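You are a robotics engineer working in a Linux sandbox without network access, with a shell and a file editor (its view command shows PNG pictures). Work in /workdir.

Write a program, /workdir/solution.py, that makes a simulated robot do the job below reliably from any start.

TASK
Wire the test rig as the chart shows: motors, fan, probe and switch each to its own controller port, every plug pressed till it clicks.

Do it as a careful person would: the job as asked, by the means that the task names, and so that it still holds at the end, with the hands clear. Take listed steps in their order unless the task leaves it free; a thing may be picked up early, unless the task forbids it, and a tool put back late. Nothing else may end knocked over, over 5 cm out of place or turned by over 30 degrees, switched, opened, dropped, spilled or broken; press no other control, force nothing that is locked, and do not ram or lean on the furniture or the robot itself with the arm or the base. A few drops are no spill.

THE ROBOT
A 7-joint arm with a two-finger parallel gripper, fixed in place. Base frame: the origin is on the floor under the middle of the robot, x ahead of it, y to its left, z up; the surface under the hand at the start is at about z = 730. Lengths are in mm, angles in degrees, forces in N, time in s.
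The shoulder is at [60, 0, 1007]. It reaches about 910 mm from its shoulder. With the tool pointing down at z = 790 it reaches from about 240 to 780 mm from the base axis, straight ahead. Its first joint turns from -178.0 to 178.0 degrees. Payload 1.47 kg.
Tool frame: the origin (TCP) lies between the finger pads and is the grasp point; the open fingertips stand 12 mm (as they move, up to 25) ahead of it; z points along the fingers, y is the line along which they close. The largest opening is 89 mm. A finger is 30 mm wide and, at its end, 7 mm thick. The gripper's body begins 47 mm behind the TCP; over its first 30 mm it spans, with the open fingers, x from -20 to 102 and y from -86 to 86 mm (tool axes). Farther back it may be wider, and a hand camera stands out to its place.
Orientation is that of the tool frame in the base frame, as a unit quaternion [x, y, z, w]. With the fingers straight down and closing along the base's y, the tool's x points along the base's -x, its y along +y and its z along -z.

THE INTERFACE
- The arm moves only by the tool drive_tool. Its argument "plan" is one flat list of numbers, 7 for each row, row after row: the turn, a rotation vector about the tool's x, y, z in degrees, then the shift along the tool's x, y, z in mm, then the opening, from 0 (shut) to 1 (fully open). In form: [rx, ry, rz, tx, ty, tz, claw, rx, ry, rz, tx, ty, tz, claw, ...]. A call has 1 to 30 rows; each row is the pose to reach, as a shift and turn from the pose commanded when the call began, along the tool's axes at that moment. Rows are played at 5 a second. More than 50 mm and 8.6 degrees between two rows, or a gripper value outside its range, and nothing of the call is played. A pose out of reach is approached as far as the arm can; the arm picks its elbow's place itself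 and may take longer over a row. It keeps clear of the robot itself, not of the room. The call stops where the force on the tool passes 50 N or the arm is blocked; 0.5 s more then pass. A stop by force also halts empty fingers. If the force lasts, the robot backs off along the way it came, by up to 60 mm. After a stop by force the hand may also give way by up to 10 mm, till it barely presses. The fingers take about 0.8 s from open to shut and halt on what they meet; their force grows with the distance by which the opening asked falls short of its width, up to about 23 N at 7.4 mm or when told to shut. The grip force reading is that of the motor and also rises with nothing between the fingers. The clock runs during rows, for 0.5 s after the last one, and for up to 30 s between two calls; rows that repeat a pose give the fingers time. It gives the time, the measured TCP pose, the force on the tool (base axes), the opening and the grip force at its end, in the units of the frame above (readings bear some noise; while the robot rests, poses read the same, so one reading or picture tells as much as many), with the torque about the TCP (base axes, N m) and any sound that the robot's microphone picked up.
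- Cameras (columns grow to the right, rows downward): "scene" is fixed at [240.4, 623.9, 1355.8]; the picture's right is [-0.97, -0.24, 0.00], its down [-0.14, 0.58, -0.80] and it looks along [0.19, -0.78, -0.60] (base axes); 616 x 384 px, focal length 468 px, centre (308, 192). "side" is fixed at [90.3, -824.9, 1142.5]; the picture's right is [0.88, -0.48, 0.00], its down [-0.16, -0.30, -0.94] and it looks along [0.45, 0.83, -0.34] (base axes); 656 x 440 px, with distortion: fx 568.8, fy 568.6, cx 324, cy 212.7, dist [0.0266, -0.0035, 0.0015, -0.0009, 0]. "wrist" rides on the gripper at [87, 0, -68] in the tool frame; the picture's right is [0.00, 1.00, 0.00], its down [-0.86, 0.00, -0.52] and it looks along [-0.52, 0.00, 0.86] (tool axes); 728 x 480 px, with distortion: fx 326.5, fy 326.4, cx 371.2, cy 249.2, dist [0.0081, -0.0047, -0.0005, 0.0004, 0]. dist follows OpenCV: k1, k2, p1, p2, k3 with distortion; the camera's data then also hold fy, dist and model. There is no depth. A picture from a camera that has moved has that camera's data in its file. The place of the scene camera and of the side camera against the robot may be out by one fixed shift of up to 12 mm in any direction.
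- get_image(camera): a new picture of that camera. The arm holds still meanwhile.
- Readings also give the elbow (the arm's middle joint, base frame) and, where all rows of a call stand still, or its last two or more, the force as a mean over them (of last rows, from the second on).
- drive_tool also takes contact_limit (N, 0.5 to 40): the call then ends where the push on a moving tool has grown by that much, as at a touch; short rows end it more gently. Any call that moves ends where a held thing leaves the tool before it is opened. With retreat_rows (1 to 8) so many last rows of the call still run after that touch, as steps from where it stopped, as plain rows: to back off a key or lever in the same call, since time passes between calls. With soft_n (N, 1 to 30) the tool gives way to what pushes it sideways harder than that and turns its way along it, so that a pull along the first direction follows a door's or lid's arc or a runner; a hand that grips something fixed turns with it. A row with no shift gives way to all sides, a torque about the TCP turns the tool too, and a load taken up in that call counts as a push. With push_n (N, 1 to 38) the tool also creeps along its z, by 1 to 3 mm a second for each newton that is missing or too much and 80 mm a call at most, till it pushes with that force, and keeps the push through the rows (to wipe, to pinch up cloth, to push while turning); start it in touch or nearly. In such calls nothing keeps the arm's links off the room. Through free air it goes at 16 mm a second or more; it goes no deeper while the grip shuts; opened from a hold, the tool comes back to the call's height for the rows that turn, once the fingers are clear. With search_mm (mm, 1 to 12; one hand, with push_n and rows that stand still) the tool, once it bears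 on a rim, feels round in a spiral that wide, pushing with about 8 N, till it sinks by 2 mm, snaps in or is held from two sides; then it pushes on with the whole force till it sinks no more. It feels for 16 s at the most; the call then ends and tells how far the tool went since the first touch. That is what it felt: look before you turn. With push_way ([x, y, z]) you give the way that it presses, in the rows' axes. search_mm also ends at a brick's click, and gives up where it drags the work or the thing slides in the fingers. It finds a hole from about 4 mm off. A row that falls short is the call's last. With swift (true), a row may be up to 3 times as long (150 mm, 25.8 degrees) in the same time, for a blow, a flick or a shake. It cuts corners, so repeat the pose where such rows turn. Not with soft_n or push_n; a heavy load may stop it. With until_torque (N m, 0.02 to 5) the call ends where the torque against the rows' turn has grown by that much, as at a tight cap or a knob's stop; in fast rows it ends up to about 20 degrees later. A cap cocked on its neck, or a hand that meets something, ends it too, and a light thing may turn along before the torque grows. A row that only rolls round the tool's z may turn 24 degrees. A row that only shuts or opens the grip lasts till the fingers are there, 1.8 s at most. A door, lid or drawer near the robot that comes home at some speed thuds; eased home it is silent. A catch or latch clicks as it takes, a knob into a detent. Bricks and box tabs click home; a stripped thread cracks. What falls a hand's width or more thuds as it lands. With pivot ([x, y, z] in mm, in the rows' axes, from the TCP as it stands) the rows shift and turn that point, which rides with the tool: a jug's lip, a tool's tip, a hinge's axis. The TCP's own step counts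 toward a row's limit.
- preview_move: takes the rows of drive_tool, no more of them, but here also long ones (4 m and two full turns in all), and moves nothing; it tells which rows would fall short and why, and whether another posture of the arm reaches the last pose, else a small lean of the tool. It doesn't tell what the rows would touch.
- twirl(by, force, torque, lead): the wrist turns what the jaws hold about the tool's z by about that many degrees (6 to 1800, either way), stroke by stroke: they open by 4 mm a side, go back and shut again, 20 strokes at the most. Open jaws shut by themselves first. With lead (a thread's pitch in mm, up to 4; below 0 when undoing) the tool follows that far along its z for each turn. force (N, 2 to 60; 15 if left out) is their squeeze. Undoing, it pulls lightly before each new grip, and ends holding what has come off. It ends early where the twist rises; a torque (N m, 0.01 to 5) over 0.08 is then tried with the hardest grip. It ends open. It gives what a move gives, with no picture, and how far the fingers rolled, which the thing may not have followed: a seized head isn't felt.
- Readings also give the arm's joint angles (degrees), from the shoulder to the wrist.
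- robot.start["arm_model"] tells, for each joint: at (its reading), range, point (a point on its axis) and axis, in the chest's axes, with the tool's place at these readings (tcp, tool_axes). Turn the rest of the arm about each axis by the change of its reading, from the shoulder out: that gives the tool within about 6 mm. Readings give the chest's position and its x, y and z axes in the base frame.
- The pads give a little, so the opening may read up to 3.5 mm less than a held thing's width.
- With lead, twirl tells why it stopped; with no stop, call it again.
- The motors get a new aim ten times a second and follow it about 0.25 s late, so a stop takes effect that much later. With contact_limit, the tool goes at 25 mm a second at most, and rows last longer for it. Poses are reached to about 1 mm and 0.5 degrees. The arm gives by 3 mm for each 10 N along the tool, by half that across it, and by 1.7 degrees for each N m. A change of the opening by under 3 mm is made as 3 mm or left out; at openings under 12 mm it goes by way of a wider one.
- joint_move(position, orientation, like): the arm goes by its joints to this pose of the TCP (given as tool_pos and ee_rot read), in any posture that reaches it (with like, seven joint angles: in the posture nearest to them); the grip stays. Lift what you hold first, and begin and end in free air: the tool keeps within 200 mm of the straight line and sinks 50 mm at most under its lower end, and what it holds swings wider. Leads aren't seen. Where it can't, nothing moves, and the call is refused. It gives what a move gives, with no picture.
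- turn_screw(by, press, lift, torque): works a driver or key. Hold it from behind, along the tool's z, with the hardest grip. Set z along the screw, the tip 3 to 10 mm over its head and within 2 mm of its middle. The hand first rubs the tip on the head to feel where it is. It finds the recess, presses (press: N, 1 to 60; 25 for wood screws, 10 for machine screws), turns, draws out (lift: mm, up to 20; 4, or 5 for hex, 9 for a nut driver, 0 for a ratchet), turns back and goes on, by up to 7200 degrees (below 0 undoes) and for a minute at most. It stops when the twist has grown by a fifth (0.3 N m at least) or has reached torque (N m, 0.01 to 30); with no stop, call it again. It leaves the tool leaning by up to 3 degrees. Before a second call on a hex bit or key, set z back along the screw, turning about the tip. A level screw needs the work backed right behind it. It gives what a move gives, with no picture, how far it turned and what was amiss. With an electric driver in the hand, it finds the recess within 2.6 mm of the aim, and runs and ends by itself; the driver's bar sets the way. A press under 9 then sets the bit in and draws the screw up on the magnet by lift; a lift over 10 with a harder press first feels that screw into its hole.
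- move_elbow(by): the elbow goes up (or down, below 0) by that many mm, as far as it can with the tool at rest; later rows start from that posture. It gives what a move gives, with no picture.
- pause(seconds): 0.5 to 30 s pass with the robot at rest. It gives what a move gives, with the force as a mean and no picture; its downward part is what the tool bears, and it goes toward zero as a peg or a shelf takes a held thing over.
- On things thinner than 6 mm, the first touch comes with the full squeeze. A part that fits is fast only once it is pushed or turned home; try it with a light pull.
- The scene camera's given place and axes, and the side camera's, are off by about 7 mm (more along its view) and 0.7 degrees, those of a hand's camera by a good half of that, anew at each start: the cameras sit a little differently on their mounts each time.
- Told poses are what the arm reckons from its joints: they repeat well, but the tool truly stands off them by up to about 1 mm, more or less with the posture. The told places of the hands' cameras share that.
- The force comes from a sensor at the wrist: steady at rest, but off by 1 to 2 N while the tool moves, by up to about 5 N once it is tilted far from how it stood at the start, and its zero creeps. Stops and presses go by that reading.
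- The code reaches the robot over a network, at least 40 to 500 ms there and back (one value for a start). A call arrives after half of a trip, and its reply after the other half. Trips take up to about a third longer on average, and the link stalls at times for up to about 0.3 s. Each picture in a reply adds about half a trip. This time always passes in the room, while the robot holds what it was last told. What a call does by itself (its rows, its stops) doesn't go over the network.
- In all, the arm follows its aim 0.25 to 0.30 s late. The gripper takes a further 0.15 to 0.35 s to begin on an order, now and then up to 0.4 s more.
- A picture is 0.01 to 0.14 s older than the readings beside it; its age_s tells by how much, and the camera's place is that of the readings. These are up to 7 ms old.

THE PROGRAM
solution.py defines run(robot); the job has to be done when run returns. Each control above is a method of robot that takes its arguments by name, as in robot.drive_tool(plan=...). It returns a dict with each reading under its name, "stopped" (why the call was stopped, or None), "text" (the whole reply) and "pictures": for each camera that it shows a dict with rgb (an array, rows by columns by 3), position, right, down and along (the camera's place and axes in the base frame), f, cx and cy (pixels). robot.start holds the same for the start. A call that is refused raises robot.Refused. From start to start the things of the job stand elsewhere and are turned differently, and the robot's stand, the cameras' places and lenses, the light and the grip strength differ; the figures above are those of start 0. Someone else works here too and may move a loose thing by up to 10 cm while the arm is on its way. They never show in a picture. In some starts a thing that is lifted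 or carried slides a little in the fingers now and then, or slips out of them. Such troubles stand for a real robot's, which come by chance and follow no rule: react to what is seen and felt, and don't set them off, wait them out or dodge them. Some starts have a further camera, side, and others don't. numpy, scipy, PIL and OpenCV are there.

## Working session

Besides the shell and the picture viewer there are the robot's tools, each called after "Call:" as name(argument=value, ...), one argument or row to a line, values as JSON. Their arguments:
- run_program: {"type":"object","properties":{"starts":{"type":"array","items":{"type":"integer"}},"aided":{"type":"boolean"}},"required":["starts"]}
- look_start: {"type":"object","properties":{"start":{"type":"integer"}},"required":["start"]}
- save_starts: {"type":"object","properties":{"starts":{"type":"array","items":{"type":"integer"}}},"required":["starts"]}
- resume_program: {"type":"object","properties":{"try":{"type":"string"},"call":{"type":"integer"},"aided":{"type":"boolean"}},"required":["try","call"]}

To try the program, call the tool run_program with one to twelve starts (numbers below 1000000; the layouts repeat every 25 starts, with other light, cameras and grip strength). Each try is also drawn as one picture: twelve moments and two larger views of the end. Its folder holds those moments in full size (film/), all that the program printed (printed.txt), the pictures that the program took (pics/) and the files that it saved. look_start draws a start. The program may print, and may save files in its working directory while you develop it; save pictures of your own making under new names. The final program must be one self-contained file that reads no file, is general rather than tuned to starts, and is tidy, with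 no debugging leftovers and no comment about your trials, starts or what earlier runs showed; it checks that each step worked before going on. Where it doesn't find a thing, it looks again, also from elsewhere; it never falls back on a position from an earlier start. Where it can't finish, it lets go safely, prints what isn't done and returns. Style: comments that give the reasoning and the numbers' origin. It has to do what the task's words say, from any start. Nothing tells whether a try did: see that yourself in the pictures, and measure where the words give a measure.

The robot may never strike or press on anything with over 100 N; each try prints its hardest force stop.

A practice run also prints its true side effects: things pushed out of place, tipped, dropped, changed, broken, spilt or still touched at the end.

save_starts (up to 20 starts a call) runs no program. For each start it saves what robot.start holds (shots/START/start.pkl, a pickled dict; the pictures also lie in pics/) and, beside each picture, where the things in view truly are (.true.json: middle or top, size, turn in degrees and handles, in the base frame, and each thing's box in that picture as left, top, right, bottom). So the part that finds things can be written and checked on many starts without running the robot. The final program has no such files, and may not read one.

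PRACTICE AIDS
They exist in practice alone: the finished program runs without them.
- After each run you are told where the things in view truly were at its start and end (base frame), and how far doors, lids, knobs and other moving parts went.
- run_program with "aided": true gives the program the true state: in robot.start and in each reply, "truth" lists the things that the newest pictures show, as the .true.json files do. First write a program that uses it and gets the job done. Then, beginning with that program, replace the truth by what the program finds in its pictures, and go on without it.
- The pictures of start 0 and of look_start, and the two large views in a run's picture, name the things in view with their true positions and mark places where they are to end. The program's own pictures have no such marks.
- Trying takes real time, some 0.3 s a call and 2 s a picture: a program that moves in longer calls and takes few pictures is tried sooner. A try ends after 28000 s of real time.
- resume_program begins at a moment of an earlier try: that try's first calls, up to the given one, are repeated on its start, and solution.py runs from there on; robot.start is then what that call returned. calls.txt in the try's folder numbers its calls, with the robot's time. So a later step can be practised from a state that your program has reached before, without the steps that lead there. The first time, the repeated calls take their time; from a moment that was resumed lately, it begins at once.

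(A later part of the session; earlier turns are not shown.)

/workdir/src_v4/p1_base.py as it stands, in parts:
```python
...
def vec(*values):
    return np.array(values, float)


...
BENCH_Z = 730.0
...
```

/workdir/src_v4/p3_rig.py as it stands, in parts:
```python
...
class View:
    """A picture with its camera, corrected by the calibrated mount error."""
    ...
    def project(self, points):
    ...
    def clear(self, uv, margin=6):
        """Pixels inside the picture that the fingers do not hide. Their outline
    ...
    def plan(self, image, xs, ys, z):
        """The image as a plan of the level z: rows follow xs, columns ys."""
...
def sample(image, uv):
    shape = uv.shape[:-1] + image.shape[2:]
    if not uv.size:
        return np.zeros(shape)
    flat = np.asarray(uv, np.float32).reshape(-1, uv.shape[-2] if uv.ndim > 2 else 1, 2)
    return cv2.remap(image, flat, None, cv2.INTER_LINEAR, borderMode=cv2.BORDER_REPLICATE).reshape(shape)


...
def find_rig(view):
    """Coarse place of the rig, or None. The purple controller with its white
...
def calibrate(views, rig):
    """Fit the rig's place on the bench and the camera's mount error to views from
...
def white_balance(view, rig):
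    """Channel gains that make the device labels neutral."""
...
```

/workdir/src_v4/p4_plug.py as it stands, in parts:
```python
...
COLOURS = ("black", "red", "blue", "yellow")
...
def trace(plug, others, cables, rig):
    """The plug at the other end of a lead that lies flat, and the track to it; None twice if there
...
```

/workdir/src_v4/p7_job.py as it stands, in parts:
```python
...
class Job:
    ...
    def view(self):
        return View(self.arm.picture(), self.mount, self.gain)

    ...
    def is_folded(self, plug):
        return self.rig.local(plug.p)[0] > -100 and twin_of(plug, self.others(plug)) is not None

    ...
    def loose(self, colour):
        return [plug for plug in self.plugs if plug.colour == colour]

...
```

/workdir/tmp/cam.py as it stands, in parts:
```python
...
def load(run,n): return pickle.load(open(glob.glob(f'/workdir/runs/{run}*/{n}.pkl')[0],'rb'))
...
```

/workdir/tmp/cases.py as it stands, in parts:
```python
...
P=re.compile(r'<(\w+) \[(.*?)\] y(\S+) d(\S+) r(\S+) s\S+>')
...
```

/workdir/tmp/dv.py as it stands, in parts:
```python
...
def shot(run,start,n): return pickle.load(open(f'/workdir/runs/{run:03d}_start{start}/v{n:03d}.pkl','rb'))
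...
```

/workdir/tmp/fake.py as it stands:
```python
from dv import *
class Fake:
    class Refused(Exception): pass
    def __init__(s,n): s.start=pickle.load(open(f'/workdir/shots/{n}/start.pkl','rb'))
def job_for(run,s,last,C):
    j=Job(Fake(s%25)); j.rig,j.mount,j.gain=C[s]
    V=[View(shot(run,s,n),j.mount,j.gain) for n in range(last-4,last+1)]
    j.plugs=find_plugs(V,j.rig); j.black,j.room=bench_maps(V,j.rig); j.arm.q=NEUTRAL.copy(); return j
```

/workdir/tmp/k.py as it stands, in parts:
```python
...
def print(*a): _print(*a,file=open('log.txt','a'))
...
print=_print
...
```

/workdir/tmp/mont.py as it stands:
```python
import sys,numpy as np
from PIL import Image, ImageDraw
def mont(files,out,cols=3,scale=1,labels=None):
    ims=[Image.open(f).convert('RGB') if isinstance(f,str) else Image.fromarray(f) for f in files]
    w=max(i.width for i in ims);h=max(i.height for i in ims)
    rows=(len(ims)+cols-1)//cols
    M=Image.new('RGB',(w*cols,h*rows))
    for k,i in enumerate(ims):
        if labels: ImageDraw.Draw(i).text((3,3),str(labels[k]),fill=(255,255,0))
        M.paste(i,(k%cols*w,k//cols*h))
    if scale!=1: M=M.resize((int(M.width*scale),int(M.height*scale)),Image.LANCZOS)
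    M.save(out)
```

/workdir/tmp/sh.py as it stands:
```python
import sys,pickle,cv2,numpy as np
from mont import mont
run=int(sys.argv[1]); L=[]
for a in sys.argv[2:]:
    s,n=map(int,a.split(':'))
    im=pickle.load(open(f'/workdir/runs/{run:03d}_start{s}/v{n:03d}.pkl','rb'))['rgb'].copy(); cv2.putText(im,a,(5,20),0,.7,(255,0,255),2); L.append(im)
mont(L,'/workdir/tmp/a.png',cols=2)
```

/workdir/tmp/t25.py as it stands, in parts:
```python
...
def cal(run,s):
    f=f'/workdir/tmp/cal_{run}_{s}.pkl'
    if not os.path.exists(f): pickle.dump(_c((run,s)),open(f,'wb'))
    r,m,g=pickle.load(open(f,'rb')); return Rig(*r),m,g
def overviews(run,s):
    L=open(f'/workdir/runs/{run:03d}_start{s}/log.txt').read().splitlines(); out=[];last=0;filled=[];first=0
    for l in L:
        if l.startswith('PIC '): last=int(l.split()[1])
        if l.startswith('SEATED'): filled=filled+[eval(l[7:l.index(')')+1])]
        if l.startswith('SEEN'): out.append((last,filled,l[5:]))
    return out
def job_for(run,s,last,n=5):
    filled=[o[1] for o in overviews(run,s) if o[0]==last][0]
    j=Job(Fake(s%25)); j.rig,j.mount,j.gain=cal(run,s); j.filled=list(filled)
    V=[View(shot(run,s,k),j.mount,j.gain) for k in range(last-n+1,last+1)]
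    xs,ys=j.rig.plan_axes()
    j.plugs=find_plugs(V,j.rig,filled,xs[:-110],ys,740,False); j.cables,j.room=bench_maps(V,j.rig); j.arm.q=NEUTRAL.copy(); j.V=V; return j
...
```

```bash
cd /workdir && cat src/p3_rig.py | sed -n 1,140p; cat tmp/dv.py tmp/cases.py | head -60
```

```text
# ---------------------------------------------------------------- pictures

class View:
    """A picture with its camera, corrected by the calibrated mount error."""

    def __init__(self, picture, mount=np.zeros(6), gain=np.ones(3)):
        self.picture = picture
        self.rgb = picture["rgb"].astype(np.float32) * gain.astype(np.float32)
        # Only white is light in all three channels; the log cancels shadows.
        self.light = np.log(self.rgb.min(2) + 20)
        self.slopes = [gaussian_filter(self.rgb.min(2), 0.8, order=order) for order in ((0, 1), (1, 0))]
        self.f = vec(picture["f"], picture.get("fy", picture["f"]))
        self.centre = vec(picture["cx"], picture["cy"])
        self.dist = np.array(picture.get("dist", np.zeros(5)), float)
        told = np.c_[picture["right"], picture["down"], picture["along"]]
        self.told = Rotation.from_matrix(told).as_matrix()
        self.set_mount(mount)

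    def set_mount(self, mount):
        self.position = self.picture["position"] + self.told @ mount[:3]
        self.R = self.told @ turn(mount[3:])

    def project(self, points):
        q = (points - self.position) @ self.R
        depth = np.maximum(q[..., 2], 1.0)
        # The lens model only holds near the picture, so far points are clipped.
        x, y = np.clip(q[..., 0] / depth, -2, 2), np.clip(q[..., 1] / depth, -2, 2)
        k1, k2, p1, p2, k3 = self.dist
        r2 = x * x + y * y
        k = 1 + r2 * (k1 + r2 * (k2 + r2 * k3))
        xd = x * k + 2 * p1 * x * y + p2 * (r2 + 2 * x * x)
        yd = y * k + p1 * (r2 + 2 * y * y) + 2 * p2 * x * y
        return np.stack([xd, yd], -1) * self.f + self.centre

    def ray(self, pixel):
        K = np.array([[self.f[0], 0, self.centre[0]], [0, self.f[1], self.centre[1]], [0, 0, 1]])
        x, y = cv2.undistortPoints(np.array(pixel, float).reshape(1, 1, 2), K, self.dist).ravel()
        return unit(self.R @ vec(x, y, 1))

    def at_height(self, pixel, z):
        ray = self.ray(pixel)
        return self.position + ray * (z - self.position[2]) / ray[2]

    def clear(self, uv, margin=6):
        """Pixels inside the picture that the fingers do not hide. Their outline
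        was read off pictures; the linkage flares out from row 385 on."""
        u, v = uv[..., 0], uv[..., 1]
        h, w = self.rgb.shape[:2]
        opening = self.picture["opening"]
        aside = abs(u - self.project(self.picture["tcp"])[0])
        fingers = (v > 272) & (aside > 1.15 * opening - 4) & (aside < 62 + 1.3 * (opening + np.maximum(0, v - 385)))
        return (u > margin) & (u < w - margin) & (v > margin) & (v < h - margin) & ~fingers

    def plan(self, image, xs, ys, z):
        """The image as a plan of the level z: rows follow xs, columns ys."""
        # The map is smooth, so every eighth cell is projected and the rest interpolated.
        X, Y = np.meshgrid(*(c[0] + (c[1] - c[0]) * np.arange(-0.5 - 4, len(c) + 12, 8) for c in (xs, ys)), indexing="ij")
        uv = self.project(np.stack([X, Y, np.full(X.shape, z)], -1)).astype(np.float32)
        uv = cv2.resize(uv, None, fx=8, fy=8)[8:8 + len(xs), 8:8 + len(ys)]
        plan = cv2.remap(image, uv[..., 0], uv[..., 1], cv2.INTER_LINEAR, borderMode=cv2.BORDER_REPLICATE)
        return plan, self.clear(uv, 1)

    def edges(self, points, lighter, face, reach, slide=0):
        """Where edges on a face with that normal lie in the picture, within reach
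        pixels: which were found, their pixels and their normals. The whole pattern
        may first slide, so that no single edge locks onto lettering."""
        uv = self.project(points)
        tangent = self.project(points + 0.1 * np.cross(face, lighter)) - uv
        normal = tangent[:, ::-1] * [1, -1] / (np.linalg.norm(tangent, axis=1)[:, None] + 1e-9)
        normal *= np.sign(((self.project(points + 0.1 * lighter) - uv) * normal).sum(1))[:, None]
        index = np.flatnonzero(self.clear(uv, 4 + slide) & ((points - self.position) @ self.R[:, 2] > 30))
        uv, normal = uv[index], normal[index]

        def slope(at):
            return sample(self.slopes[0], at) * normal[:, 0] + sample(self.slopes[1], at) * normal[:, 1]

        shifts = np.mgrid[-slide:slide + 1, -slide:slide + 1].reshape(2, -1).T
        uv = uv + shifts[slope(uv + shifts[:, None]).sum(1).argmax()]
        steps = np.arange(-reach - 0.5, reach + 0.51, 0.25)
        profile = slope(uv + steps[:, None, None] * normal)
        peak, place = profile.max(0), profile.argmax(0)
        # A parabola through the peak and its neighbours a pixel to either side.
        before, at, after = (slope(uv + (steps[place] + k)[:, None] * normal) for k in (-1, 0, 1))
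        offset = steps[place] + np.clip((after - before) / (2 * np.maximum(2 * at - before - after, 1e-6)), -0.5, 0.5)
        good = (place > 0) & (place < len(steps) - 1) & (peak > 5)
        return index[good], (uv + offset[:, None] * normal)[good], normal[good]


def sample(image, uv):
    shape = uv.shape[:-1] + image.shape[2:]
    if not uv.size:
        return np.zeros(shape)
    flat = np.asarray(uv, np.float32).reshape(-1, uv.shape[-2] if uv.ndim > 2 else 1, 2)
    return cv2.remap(image, flat, None, cv2.INTER_LINEAR, borderMode=cv2.BORDER_REPLICATE).reshape(shape)


def robust_fit(errors, x, scale, rounds):
    """Gauss-Newton steps in which errors well over scale count for little. The last
    len(x) errors are the prior's, which always count."""
    for _ in range(rounds):
        error = errors(x)
        J = np.array([errors(x + 0.01 * step) - error for step in np.eye(len(x))]).T / 0.01
        for k in range(4):
            left = error + J @ change if k else error
            weight = 1 / (1 + (left / max(scale, np.median(abs(left)))) ** 2)
            weight[-len(x):] = 1
            change = -np.linalg.solve(J.T @ (J * weight[:, None]), J.T @ (error * weight))
        x = x + change
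    return x


# ---------------------------------------------------------------- the rig

def rig_marks():
    """Level rectangles on the rig: x, y, z, length in x and in y, and +1 where
    they are lighter than their surroundings (labels, rims), -1 for mouths."""
    marks = []
    for colour, port, socket in WIRING.values():
        mouth = NOSE_WIDTH[colour] + 1
        marks += [(-22, port[1], CONTROLLER_TOP + 0.2, 10.3, 29.2, 1),
                  (79, socket[1], PLATE_TOP + 0.1, 20.3, 48.3, 1),
                  (0, port[1], port[2] - 0.2, 16.1, 18.2, 1),
                  (0, port[1], port[2] + 0.2, 7, mouth, -1),
                  (socket[0], socket[1], socket[2] + 0.2, 7, mouth, -1)]
    return np.array(marks)


def rig_edges():
    """Points on the marks' edges, with the direction to the lighter side."""
    points, lighter = [], []
    for x, y, z, lx, ly, sign in rig_marks():
        for out, length, half in ((vec(1, 0, 0), ly, lx / 2), (vec(0, 1, 0), lx, ly / 2)):
            for t in np.linspace(-0.35, 0.35, max(3, int(length / 3))):
                for side in (-1, 1):
                    points.append(vec(x, y, z) + side * half * out + t * length * out[[1, 0, 2]])
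                    lighter.append(-sign * side * out)
    return np.array(points), np.array(lighter)

import glob,pickle,time,sys,os
exec(''.join(open(p).read() for p in sorted(glob.glob('/workdir/src/p[0-9]*.py'))))
from mont import *
np.set_printoptions(suppress=True,linewidth=200,precision=1)
def log(*a): pass
def shot(run,start,n): return pickle.load(open(f'/workdir/runs/{run:03d}_start{start}/v{n:03d}.pkl','rb'))
def calib(run,s):
    V=[View(shot(run,s,k)) for k in range(1,6)]; rig,m,e=calibrate(V,calibrate(V[:1],find_rig(V[0]))[0]); return rig,m,white_balance(V[0],rig)
from t25 import *
P=re.compile(r'<(\w+) \[(.*?)\] y(\S+) d(\S+) r(\S+) s\S+>')
def parse(l):
    m=P.search(l); return Plug(m[1],np.array(m[2].split(),float),plug_axes(int(m[3]),int(m[4]),int(m[5]))).slid(8)
def cases(run,starts):
    """every inspected plug with the state at the time"""
    out=[]
    for s in starts:
        L=open(f'/workdir/runs/{run:03d}_start{s}/log.txt').read().splitlines(); seen=[]; filled=[]; name=None; last=0; t=0
        for i,l in enumerate(L):
            if l.startswith('   t'): t=int(l.split()[0][1:]) if l[4].isdigit() else t
            if l.startswith('PIC '): pic=int(l[4:])
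            if l.startswith('WIRE'): name=' '.join(l.split()[1:3])
            if l.startswith('SEATED'): filled=filled+[eval(l[7:l.index(')')+1])]
            if l.startswith('SEEN'):
                seen=[]; k=i+1; last=pic; n=12 if l.split()[1]!='0' else 5
                while k<len(L) and L[k].startswith('  plug'): seen.append(parse(L[k])); k+=1
            if l.startswith('  INSPECT'):
                plug=parse(l); _,port,dev=WIRING[name]
                socket,anchor=(dev,port) if port in filled else (port,dev if dev in filled else None)
                if not any(c['s']==s and c['socket']==socket and np.linalg.norm(c['plug'].p-plug.p)<8 for c in out):
                    out.append(dict(s=s,t=t,plug=plug,seen=[o for o in seen if np.linalg.norm(o.p-plug.p)>15],filled=filled,socket=socket,anchor=anchor,next=L[i+1].split()[0],last=last,n=n,run=run))
    return out
def job_of(c,maps=False):
    j=Job(Fake(c['s']%25)); j.rig,j.mount,j.gain=cal(c['run'],c['s']); j.filled=list(c['filled']); j.plugs=c['seen']; j.arm.q=NEUTRAL.copy()
    if maps:
        f=f"/workdir/tmp/maps_{c['run']}_{c['s']}_{c['last']}.pkl"
        if not os.path.exists(f):
            V=[View(shot(c['run'],c['s'],k),j.mount,j.gain) for k in range(c['last']-c['n']+1,c['last']+1)]; pickle.dump([m.astype(np.float16) for m in bench_maps(V,j.rig)],open(f,'wb'))
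        j.black,j.room=(m.astype(np.float32) for m in pickle.load(open(f,'rb')))
    return j
```

```bash
cd /workdir/tmp && cat > t60.py <<'E'
# first overviews of all layouts: tracks + views
from cases import *
def src(l): return (23,25+l) if 1<=l<=12 else (22,0) if l==0 else (21,l)
def one(l):
    run,s=src(l); last=overviews(run,s)[0][0]
    try: rig,m,g=cal(run,s)
    except Exception as e: print(l,e); return
    j=job_for(run,s,last); T={}
    for c in COLOURS:
        ps=[p for p in j.loose(c) if not j.is_folded(p)]
        for p in ps[:2]:
            end,tr=trace(p,ps,j.cables,j.rig)
            if end: T[c]=((p.colour,p.p,p.axes),(end.colour,end.p,end.axes),tr); break
    pickle.dump((run,s,last,T,[(p.colour,p.p,p.axes) for p in j.plugs]),open(f'tr_{l}.pkl','wb')); return l,last,len(j.plugs),list(T)
if __name__=='__main__':
    with Pool(2) as P:
        for r in P.map(one,range(25)): print(r if r is None or r[2]!=12 or len(r[3])!=4 else r[:2],end=' ')
E
time python t60.py
```

```text
multiprocessing.pool.RemoteTraceback: 
"""
Traceback (most recent call last):
  File "/workdir/tmp/t60.py", line 5, in one
    run,s=src(l); last=overviews(run,s)[0][0]
                       ~~~~~~~~~~~~~~~~^^^
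IndexError: list index out of range
"""

The above exception was the direct cause of the following exception:

Traceback (most recent call last):
  File "/workdir/tmp/t60.py", line 17, in <module>
    for r in P.map(one,range(25)): print(r if r is None or r[2]!=12 or len(r[3])!=4 else r[:2],end=' ')
             ~~~~~^^^^^^^^^^^^^^^
IndexError: list index out of range

real	1m31.423s
user	2m29.742s
sys	0m3.187s
```

```bash
cd /workdir/tmp && ls tr_*.pkl | tr '\n' ' '; for s in 13 14 15 16 17 18 19 20 21 22 23 24; do echo -n "$s:$(grep -c SEEN ../runs/021_start$s/log.txt) "; done; grep -c SEEN ../runs/022_start0/log.txt; ls ../runs | tr '\n' ' '; grep -v '^   t\|travel' ../runs/023_start34/log.txt | head -30 | cut -c1-150
```

```text
tr_10.pkl tr_11.pkl tr_12.pkl tr_13.pkl tr_14.pkl tr_15.pkl tr_16.pkl tr_17.pkl tr_18.pkl tr_19.pkl tr_20.pkl tr_21.pkl tr_22.pkl tr_23.pkl tr_24.pkl tr_4.pkl tr_5.pkl tr_6.pkl tr_7.pkl tr_8.pkl tr_9.pkl 13:23 14:25 15:18 16:21 17:28 18:13 19:28 20:26 21:21 22:25 23:20 24:20 0
002_start1 004_start0 005_start0 006_start0 007_start0 008_start0 008_start25 008_start50 009_start0 010_start0 011_start0 012_start0 013_start0 014_start1 014_start10 014_start11 014_start12 014_start2 014_start3 014_start4 014_start5 014_start6 014_start7 014_start8 014_start9 015_start11 015_start2 015_start4 015_start8 016_start11 016_start2 016_start4 016_start8 017_start11 017_start2 017_start3 017_start4 017_start6 017_start8 018_start3 019_start4 020_start11 021_start13 021_start14 021_start15 021_start16 021_start17 021_start18 021_start19 021_start20 021_start21 021_start22 021_start23 021_start24 022_start0 023_start26 023_start27 023_start28 023_start29 023_start30 023_start31 023_start32 023_start33 023_start34 023_start35 023_start36 023_start37 024_start36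 PIC 1
PIC 2
PIC 3
PIC 4
PIC 5
PIC 6
rig [617.3 -13.8 730. ] -0.016032629999983537 [ 4.8 32.6 27.   8.6 -0.3 -0.2] 0.7724753942327373
PIC 7
PIC 8
PIC 9
PIC 10
PIC 11
PIC 12
PIC 13
PIC 14
rig [598.5 -13.8 730. ] 0.12722942436745524 [ 1.8 -0.6 16.3 -0.2  0.2 -0.2] 0.13805825384697956
PIC 15
PIC 16
PIC 17
PIC 18
PIC 19
SEEN 0 aaaaaaddlluu 0
  plug <black [415.6 100.2 734.1] y96 d1 r0 s0.99> [-182.6  114.4    4.1] 4
  plug <black [ 620.7 -239.6  734.2] y-152 d-1 r0 s1.00> [  21.7 -225.9    4.2] 2
  plug <black [ 641.4 -278.3  734.4] y-151 d-1 r0 s1.00> [  42.3 -264.6    4.4] 2
  plug <black [ 454.1 -320.4  735. ] y-85 d1 r-1 s1.00> [-145.1 -306.3    5. ] 2
  plug <yellow [476.7 211.6 734.3] y90 d1 r-0 s0.97> [-121.3  225.7    4.3] 2
  plug <red [ 396.4 -167.3  734.9] y-89 d1 r0 s0.92> [-202.4 -153.1    4.9] 4
  plug <black [644.  198.7 734.5] y-171 d-0 r1 s1.00> [ 46.  212.4   4.5] 2
  plug <blue [527.7 233.8 734.1] y88 d1 r0 s1.00> [-70.2 247.7   4.1] 2
```

```bash
cd /workdir/tmp && grep -h "^rig" ../runs/02[13]*/log.txt | awk '{printf "%.2f ", $NF}'; echo; python - <<'E'
from t25 import *
V=[View(shot(23,34,k)) for k in range(9,15)]; rig,m,e=calibrate(V,calibrate(V[:1],find_rig(V[0]))[0]); print(rig.origin,m,e)
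pickle.dump((np.r_[rig.origin,rig.yaw],m,white_balance(V[0],rig)),open('cal_23_34.pkl','wb'))
E
sed -i 's/range(25))/(1,2,3,9))/' t60.py; python t60.py; python - <<'E'
import pickle
for l in range(1,25):
    run,s,last,T,P=pickle.load(open(f'/workdir/tmp/tr_{l}.pkl','rb'))
    if len(T)!=4 or len(P)!=12: print(l,len(P),list(T))
E
```

```text
0.21 0.30 0.16 0.15 0.15 0.14 0.22 0.21 0.18 0.13 0.22 0.17 0.17 0.11 0.13 0.13 0.20 0.29 0.14 0.27 0.77 0.14 0.18 0.16 0.15 
[598.5 -13.8 730. ] [ 1.8 -0.6 16.3 -0.2  0.2 -0.2] 0.13805825384697956
(1, 11) (2, 11) (3, 11) (9, 19) 
```

```bash
cd /workdir/tmp && cat > t61.py <<'E'
from cases import *
from itertools import combinations
from scipy.ndimage import label
def strip(view, track):
    """Colours along a track (first index), beside it (second)."""
    points = np.linspace(track[:-1], track[1:], 4, endpoint=False).swapaxes(0,1).reshape(-1, 2)
    way = gaussian_filter(np.gradient(points, axis=0), (3, 0))
    aside = way[:, ::-1] * (1, -1) / np.linalg.norm(way, axis=1)[:, None]
    at = points[:, None] + aside[:, None] * np.linspace(-3.5, 3.5, 11)[:, None]
    uv = view.project(np.dstack([at, np.full(at.shape[:2], BENCH_Z + 3.5)]))
    return points, sample(view.rgb, uv), view.clear(uv, 2).all(1)
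def strength(rgb, colour):
    r,g,b=np.moveaxis(rgb,-1,0)
    return {'red':r-np.maximum(g,b)*1.25,'blue':b-r*0.9,'yellow':np.minimum(r,g)-b*1.4}[colour]
def shows(view, track, colour):
    points, rgb, seen = strip(view, track)
    if colour=='black':
        own=np.median(rgb[np.arange(len(rgb)),rgb.max(2).argmin(1)][seen],0) if seen.any() else np.zeros(3)
    else:
        own=np.median(rgb[np.arange(len(rgb)),strength(rgb,colour).argmax(1)][seen],0) if seen.any() else np.zeros(3)
    return points, rgb, seen, own
def test(V,A,B,ca,cb):
    SA=[shows(v,A,ca) for v in V]; SB=[shows(v,B,cb) for v in V]
    pa,pb=SA[0][0],SB[0][0]; D=np.linalg.norm(pa[:,None]-pb,axis=2); zones,n=label(D<4.5); out=[]
    for z in range(1,n+1):
        ia,ib=(zones==z).any(1),(zones==z).any(0); votes=[]
        for (_,ra,sa,oa),(_,rb,sb,ob) in zip(SA,SB):
            if sa[ia].all() and sb[ib].all():
                w=(ob-oa)/((ob-oa)@(ob-oa))
                ga=np.linalg.norm(ra[ia]-oa,axis=2).min(1).max(); gb=np.linalg.norm(rb[ib]-ob,axis=2).min(1).max()
                votes.append((gb-ga)/np.linalg.norm(oa-ob))
        i,j=np.unravel_index(np.where(zones==z,D,9).argmin(),D.shape)
        out.append((pa[i],i,j,votes,ia.sum(),D[i,j]))
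    return out
def one(l):
    run,s,last,T,P=pickle.load(open(f'tr_{l}.pkl','rb')); rig,m,g=cal(run,s); V=[View(shot(run,s,k),m,g) for k in range(last-4,last+1)]; ims=[]; txt=[]
    for a,b in combinations(T,2):
        for p,i,j,votes,n,d in test(V,T[a][2],T[b][2],a,b):
            v=min([v for v in V if v.clear(v.project(vec(*p,733))[None],8).all()] or V,key=lambda v:np.linalg.norm(v.position-vec(*p,733)))
            im=v.plan(v.rgb,p[0]+np.arange(-16,16,.25),p[1]+np.arange(-24,24,.25),733)[0].clip(0,255).astype(np.uint8)[::-1,::-1].copy()
            mv=np.mean(votes) if votes else 0
            cv2.putText(im,f'{l} {(a if mv>0 else b)[:3]} {abs(mv):.2f}',(2,14),0,.5,(255,0,255),2); ims.append((abs(mv),im)); txt.append(f'{a[:3]}{">" if mv>0 else "<"}{b[:3]}@{i},{j}:{abs(mv):.2f}')
    return l,ims,txt
if __name__=='__main__':
    with Pool(2) as P: R=P.map(one,range(1,25))
    for l,ims,txt in R: print(l,*txt)
    ims=sorted(sum([r[1] for r in R],[]),key=lambda x:x[0]); print(len(ims)); mont([i for _,i in ims[:56]],'a.png',cols=8)
E
python t61.py
```

```text
1 bla<yel@185,97:0.64
2 bla<blu@139,16:0.68 bla>yel@285,137:0.37 blu<yel@265,238:0.57
3 bla>yel@28,280:0.31 bla<yel@47,261:0.00 bla<yel@86,222:0.58 bla<yel@220,86:0.51
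4
5 bla<yel@209,67:0.49
6 bla>red@77,229:0.41 bla<red@226,78:0.75 bla>yel@76,246:0.52 red>yel@231,247:0.49
7 bla>blu@145,288:0.49 blu<yel@190,193:0.54
8 bla<red@272,101:0.77 bla>red@315,145:0.52 red>yel@69,275:0.83 red<yel@252,107:0.45
9
10
11 bla<yel@112,201:0.48 bla<yel@202,292:0.49 red<yel@104,52:0.35
12 bla>red@61,212:0.52 bla<red@183,88:0.71
13 blu>yel@174,190:0.63
14 bla>red@123,139:0.47 bla>red@201,217:0.03 bla>red@249,263:0.45 bla>yel@293,253:0.69 red<yel@352,304:0.19
15 bla>red@226,133:0.51 blu<yel@110,156:0.54
16 bla>blu@128,251:0.51 bla<yel@195,331:0.38 blu>yel@111,126:0.57
17 blu>yel@377,330:0.44
18
19 blu<yel@184,70:0.54 blu>yel@301,187:0.74
20 bla>yel@293,48:0.02
21
22 bla<blu@151,114:0.71 bla<yel@288,110:0.55
23 bla>yel@44,136:0.01 bla<yel@195,289:0.57
24
43
```

View /workdir/tmp/a.png

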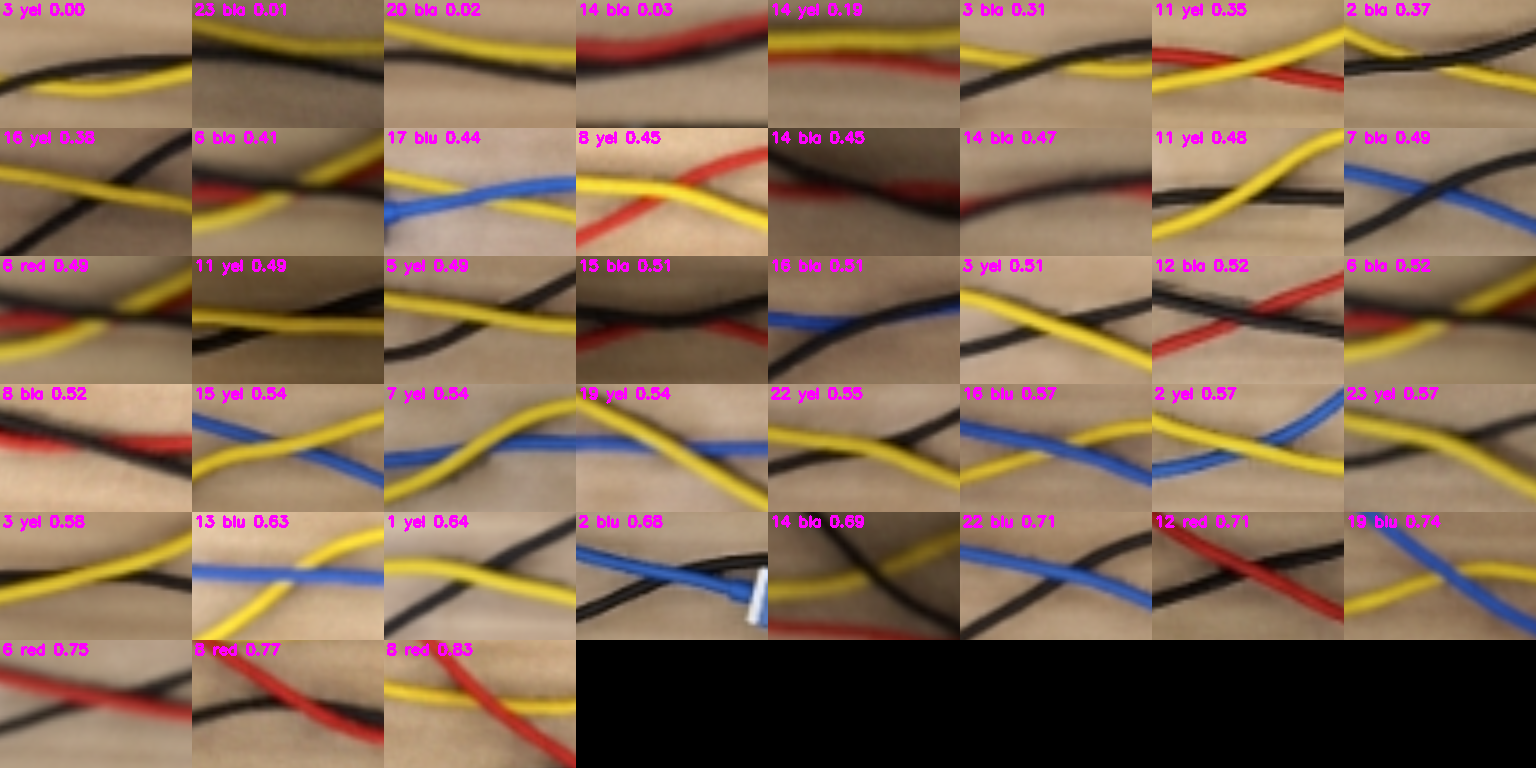

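```bash
cd /workdir/tmp && cat > t62.py <<'E'
from cases import *
def one(l):
    run,s,last,T,P=pickle.load(open(f'tr_{l}.pkl','rb')); rig,m,g=cal(run,s); V=[View(shot(run,s,k),m,g) for k in range(last-4,last+1)]
    xs,ys=rig.origin[0]+np.arange(-300,20.),rig.origin[1]+np.arange(-420,340.)
    best=np.zeros((len(xs),len(ys),3),np.float32); W=np.zeros((len(xs),len(ys)))-1
    for v in V:
        pl,seen=v.plan(v.rgb,xs,ys,734); w=seen*1e5/(1+np.hypot(*(np.meshgrid(xs-v.position[0],ys-v.position[1],indexing='ij'))))-(~seen)
        best[w>W]=pl[w>W]; W=np.maximum(W,w)
    im=np.ascontiguousarray(best.clip(0,255).astype(np.uint8)[::-1,::-1]); cv2.putText(im,f'{l} x{rig.origin[0]:.0f} y{rig.origin[1]:.0f}',(5,20),0,.7,(255,0,255),2); return im
mont([one(l) for l in (2,3,6,8,12,16,19,14)],'a.png',cols=2)
E
python t62.py
```

```text
(no output)
```

View /workdir/tmp/a.png

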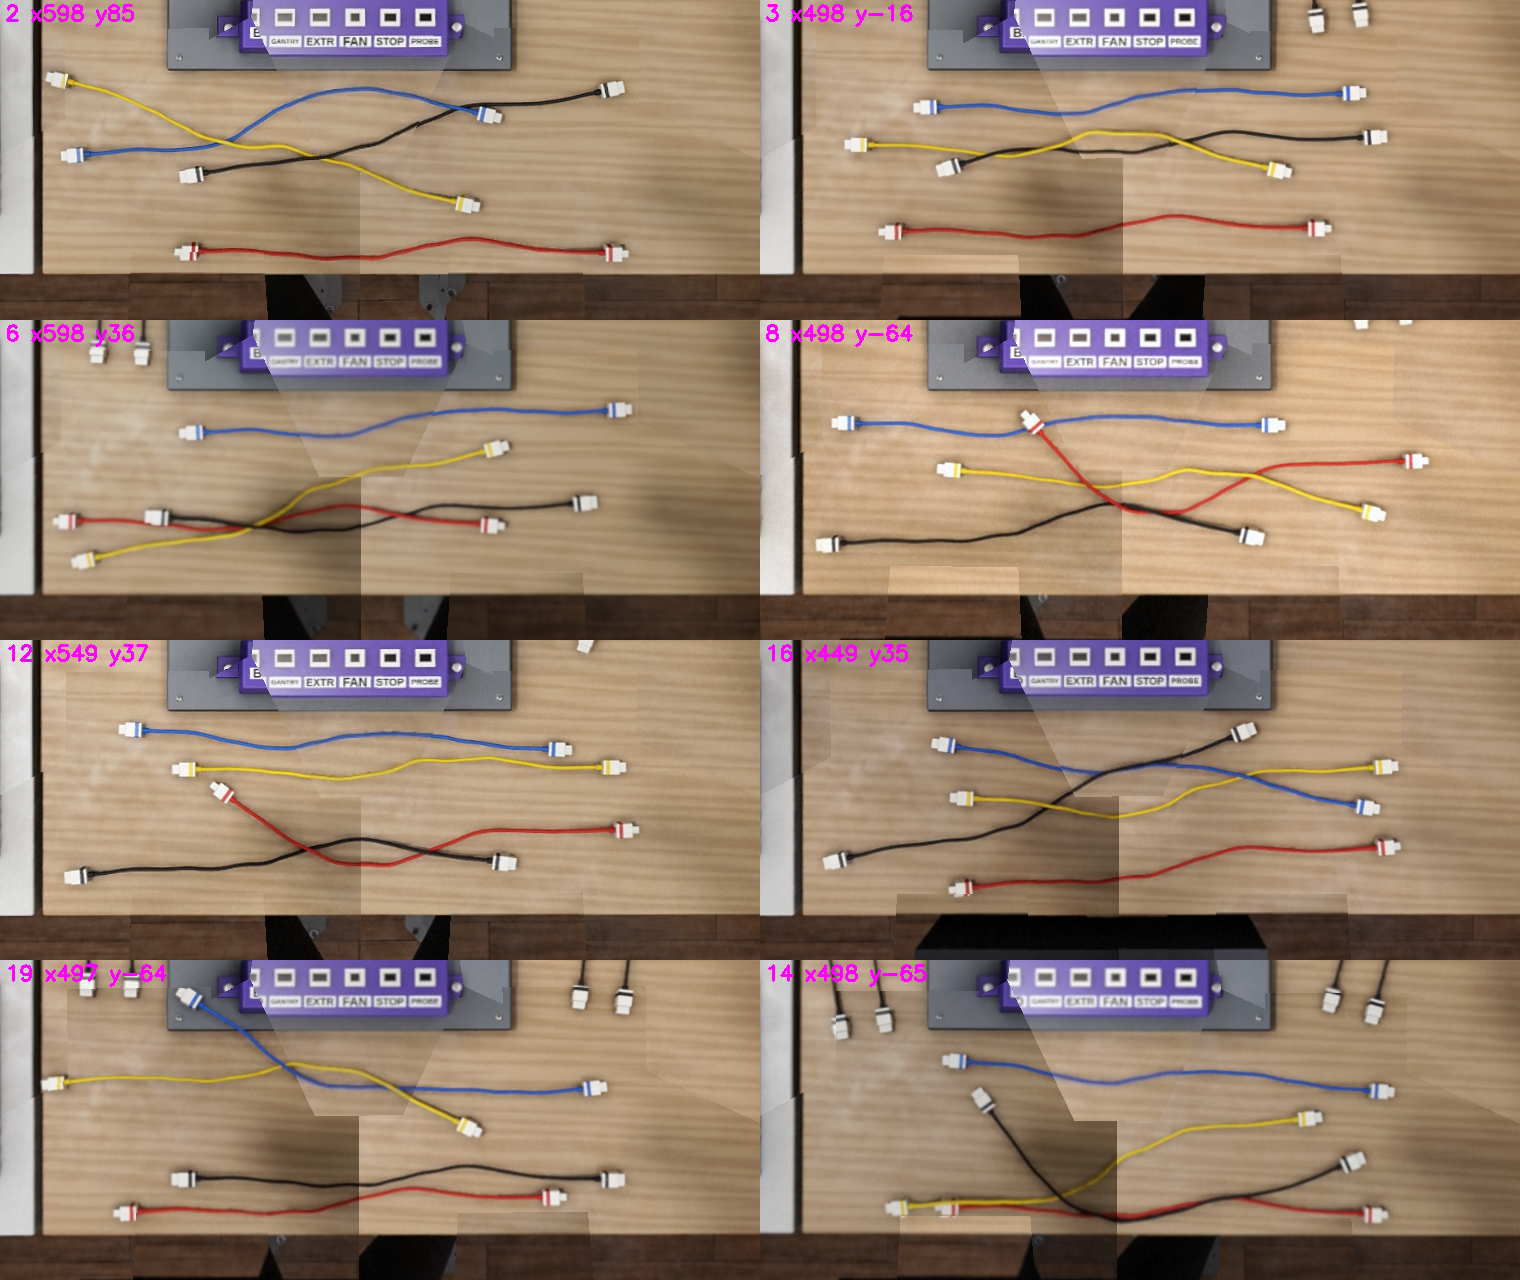

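```bash
cd /workdir && python ev.py 23 32 | cut -c1-3300; echo; python ev.py 23 36 | cut -c1-3000
```

```text
END | 62 p14 PICK yel y-89 d-5 r-9 [-79 -261 7] port | OK | 258 p27 LAY yel y144 d7 r1 [-151 182 5] -> 114 [-126 242 5] | 316 p32 PICK yel y130 d2 r1 [-129 247 4] dev | OK | HEIGHT | 446 p44 PICK blu y-96 d-3 r-1 [-132 -275 4] port | OK | 575 p56 LAY blu y82 d1 r1 [-87 143 4] -> -128 [-185 -318 5] | 654 p61 LAY blu y-133 d26 r1 [-182 -317 7] -> -153 [-182 -321 5] | 704 p66 LAY blu y-140 d22 r15 [-177 -316 8] along -12 op 30 -> -135 [-144 -319 5] | 756 p71 LAY blu y-132 d22 r18 [-142 -313 9] -> -112 [-147 -317 5] | 778 p73 w14.8 | 809 p76 LAY blu y-125 d23 r10 [-146 -320 7] along -12 op 30 -> -145 [-143 -320 5] | 861 p81 LAY blu y-135 d20 r18 [-139 -311 8] along -3 op 30 -> -145 [-203 -220 5] | 882 p83 w16.8 | 926 p86 LAY blu y-167 d25 r24 [-207 -223 11] -> 127 [-185 168 5] | 947 p88 w16.8 | 998 p91 LAY blu y117 d26 r10 [-186 164 8] -> 118 [-66 217 5] | 1021 p93 w14.8 | 1065 p96 LAY blu y105 d20 r2 [-68 222 7] -> 131 [-104 244 5] | 1120 p101 LAY blu y121 d25 r-20 [-107 241 9] -> 128 [-145 218 5] | 1142 p103 w14.8 | 1172 p106 LAY blu y128 d28 r-26 [-148 218 10] -> 148 [-143 220 5] | 1193 p108 w17.2 | 1222 p111 LAY blu y127 d31 r-63 [-149 218 11] along -12 op 30 -> 146 [-143 220 5] | 1244 p113 w9.9 | COOLING | 1273 p116 PICK red y91 d2 r2 [-220 260 5] port | OK | 1375 p125 SEEN 0 aaaaaa 4 | 1375 p125 !! a was not seen | 1427 p137 SEEN 1 aaaaaau 4 | 1427 p137 !! a was not seen+ | 1547 p161 SEEN 3 aaaaaau 4 | 1547 p161 !! a was not seen | 1607 p173 SEEN 4 aaaaauu 4 | 1607 p173 !! a was not seen | 1662 p185 SEEN 5 aaaaaa 4 | 1662 p185 !! a was not seen | 1722 p197 SEEN 6 aaaaaau 4 | 1722 p197 !! a was not seen | 1783 p209 SEEN 7 aaaaaau 4 | 1783 p209 !! a was not seen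 | 1841 p221 SEEN 8 aaaaaau 4 | 1841 p221 !! a was not seen | 1902 p233 SEEN 9 aaaaaau 4 | 1902 p233 !! a was not seen | 1960 p245 SEEN 10 aaaaaau 4 | 1960 p245 !! a was not seen | 2024 p257 SEEN 11 aaaaaau 4 | 2024 p257 !! a was not seen | 2060 p262 SEEN 0 aaaaaa 4 | HEIGHT | 2060 p262 !! a was not seen | 2109 p274 SEEN 1 aaaaaau 4 | 2131 p277 LAY blu y125 d24 r-89 [-144 216 9] -> -128 [-185 -318 5] | 2153 p279 w9.9 | 2211 p282 LAY blu y-111 d24 r-89 [-190 -325 8] -> -132 [-184 -319 5] | 2233 p284 w9.9 | 2264 p287 LAY blu y-112 d23 r-89 [-188 -321 8] along -12 op 30 -> -132 [-184 -319 5] | 2285 p289 w9.9 | 2316 p292 LAY blu y-108 d24 r-89 [-185 -319 8] along -3 op 30 -> -108 [-87 -342 5] | 2339 p294 w9.9 | 2385 p297 LAY blu y-76 d22 r-89 [-88 -353 8] -> -117 [-86 -342 5] | 2407 p299 w9.9 | 2438 p302 LAY blu y-84 d20 r86 [-88 -353 9] along -12 op 30 -> 127 [-185 168 5] | 2461 p304 w9.9 | 2519 p307 LAY blu y113 d28 r74 [-190 167 10] -> 118 [-66 217 5] | 2542 p309 w9.9 | 2586 p312 LAY blu y92 d34 r59 [-75 220 12] -> 117 [-106 242 5] | 2612 p314 w9.9 | 2642 p317 LAY blu y115 d26 r-81 [-107 242 9] -> 135 [-104 244 5] | 2664 p319 w9.9 | 2692 p322 LAY blu y111 d24 r90 [-109 240 9] along -15 op 30 -> 130 [-104 243 5] | 2713 p324 w9.9 | 2744 p327 LAY blu y112 d27 r-90 [-106 237 11] along -3 op 30 -> 139 [-203 94 5] | 2765 p329 w9.9 | EXTRUDER | 2811 p332 DRAW bla y-81 d1 [-58 32 4] -90 11 70 | 2850 p335 LAY bla y-73 [-65 32 5] along -27 op 30 -> -92 [-129 8 5] | 2871 p337 w0.8 | 2871 p337 !! fingers missed black | 2888 p340 LAY bla y-82 r-1 [-76 28 4] along 0 op 24 -> -97 [-129 7 5]

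HEIGHT | 54 p14 PICK blu y-90 d1 r-1 [-78 -228 4] port | 111 p18 !! blue did not go in | 128 p21 LAY blu y-101 d22 [-81 -224 6] along -12 op 30 -> -95 [-69 -292 5] | 176 p26 LAY blu y-98 d21 [-69 -288 7] -> -117 [-66 -292 5] | 222 p31 LAY blu y-109 d21 r1 [-66 -293 6] along -12 op 30 -> -135 [-204 -319 5] | 278 p36 LAY blu y-138 d24 r1 [-199 -317 7] -> -118 [-206 -318 5] | 324 p41 LAY blu y-127 d23 r1 [-203 -317 7] along -12 op 30 -> -147 [-203 -320 5] | 370 p46 LAY blu y-144 d25 r-8 [-199 -320 8] along -3 op 30 -> -125 [-205 -318 5] | 390 p48 w15.2 | 416 p51 LAY blu y-132 d24 r2 [-203 -317 7] along -6 op 30 -> -152 [-202 -321 5] | 462 p56 LAY blu y-145 d24 r-2 [-201 -320 7] along -3 op 30 -> -125 [-205 -318 5] | 508 p61 LAY blu y-133 d23 r1 [-201 -317 7] along 6 op 30 -> -153 [-202 -321 5] | 554 p66 LAY blu y-154 d24 r-4 [-203 -323 7] along -6 op 30 -> -135 [-204 -319 5] | 601 p71 LAY blu y-140 d24 [-201 -318 7] -> -121 [-205 -318 5] | END | 649 p76 PICK yel y-67 d4 r-1 [-110 -256 4] port | 670 p79 !! yellow cannot reach its socket in this grip | 689 p82 LAY yel y-67 d4 r-1 [-110 -256 4] along 3 op 30 -> -91 [-189 -292 5] | 738 p87 LAY yel y-103 d-5 r15 [-190 -293 12] along -3 op 30 -> -111 [-207 -267 5] | 757 p89 w15.5 | 782 p92 PICK yel y-118 d3 r-1 [-207 -284 3] port | OK | 890 p104 PICK yel y107 d-2 r1 [-196 116 3] dev | OK | 983 p113 SEEN 0 aaaaaaddu 2 | HEIGHT | 994 p116 PICK blu y-133 d13 [-194 -298 5] port | OK | 1097 p126 SEEN 0 aaaaaadd 3 | 1097 p126 !! a was not seen | 1139 p138 SEEN 1 aaaaaadd 3 | 1139 p138 !! a was not seen | 1219 p153 !! blue does not show from near | 1266 p165 SEEN 2 aaaaddu 3 | 1288 p168 !! blue does not show from near | 1333 p180 SEEN 3 aaaaaadd 3 | 1333 p180 !! a was not seen | 1390 p192 SEEN 4 aaaaaadd 3 | 1390 p192 !! a was not seen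 | 1446 p204 SEEN 5 aaaaaadd 3 | 1446 p204 !! a was not seen | 1507 p216 SEEN 6 aaaaaadd 3 | 1507 p216 !! a was not seen | 1560 p228 SEEN 7 aaaaaadd 3 | 1560 p228 !! a was not seen | 1614 p240 SEEN 8 aaaaaadd 3 | 1614 p240 !! a was not seen | 1675 p252 SEEN 9 aaaaaadd 3 | 1675 p252 !! a was not seen | 1731 p264 SEEN 10 aaaaaadd 3 | 1731 p264 !! a was not seen | 1762 p269 SEEN 0 aaaaaadd 3 | COOLING | 1777 p272 PICK red y95 [-154 110 3] port | OK | 1866 p281 SEEN 0 aaaaaad 4 | 1877 p284 PICK red y-133 d-2 [-125 -299 4] dev | OK | 1977 p293 SEEN 0 aaaaaa 5 | EXTRUDER | 1989 p296 PICK bla y-99 d3 [-177 -199 3] port | OK | 2092 p305 SEEN 0 aaaaa 6 | 2105 p308 PICK bla y173 d-1 r1 [-214 185 3] dev | OK | 2208 p317 SEEN 0 aaaa 7 | GANTRY | 2222 p320 LAY bla y174 d3 r2 [106 -203 5] -> 100 [-128 102 5] | 2309 p327 SEEN 0 aaaa 7 | 2322 p330 PICK bla y101 d1 r-13 [-130 100 5] port | OK | 2406 p339 SEEN 0 aaa 8 | 2418 p342 PICK bla y-77 d1 r-1 [-77 -261 4] dev | OK | 2517 p351 SEEN 0 aa 9 | BED | 2532 p354 LAY bla y166 d2 r2 [-39 221 4] -> -100 [-128 -162 5] | 2606 p361 SEEN 0 aa 9 | 2620 p364 PICK bla y94 [-114 194 4] port | OK | 2706 p373 SEEN 0 a 10 | 2719 p376 LAY bla y-114 d5 r-1 [-117 -
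```

```bash
cd /workdir/tmp && python sh.py 23 32:116 32:118 32:121 32:124 32:125 36:122 36:125 36:126 && echo ok
```

```text
ok
```

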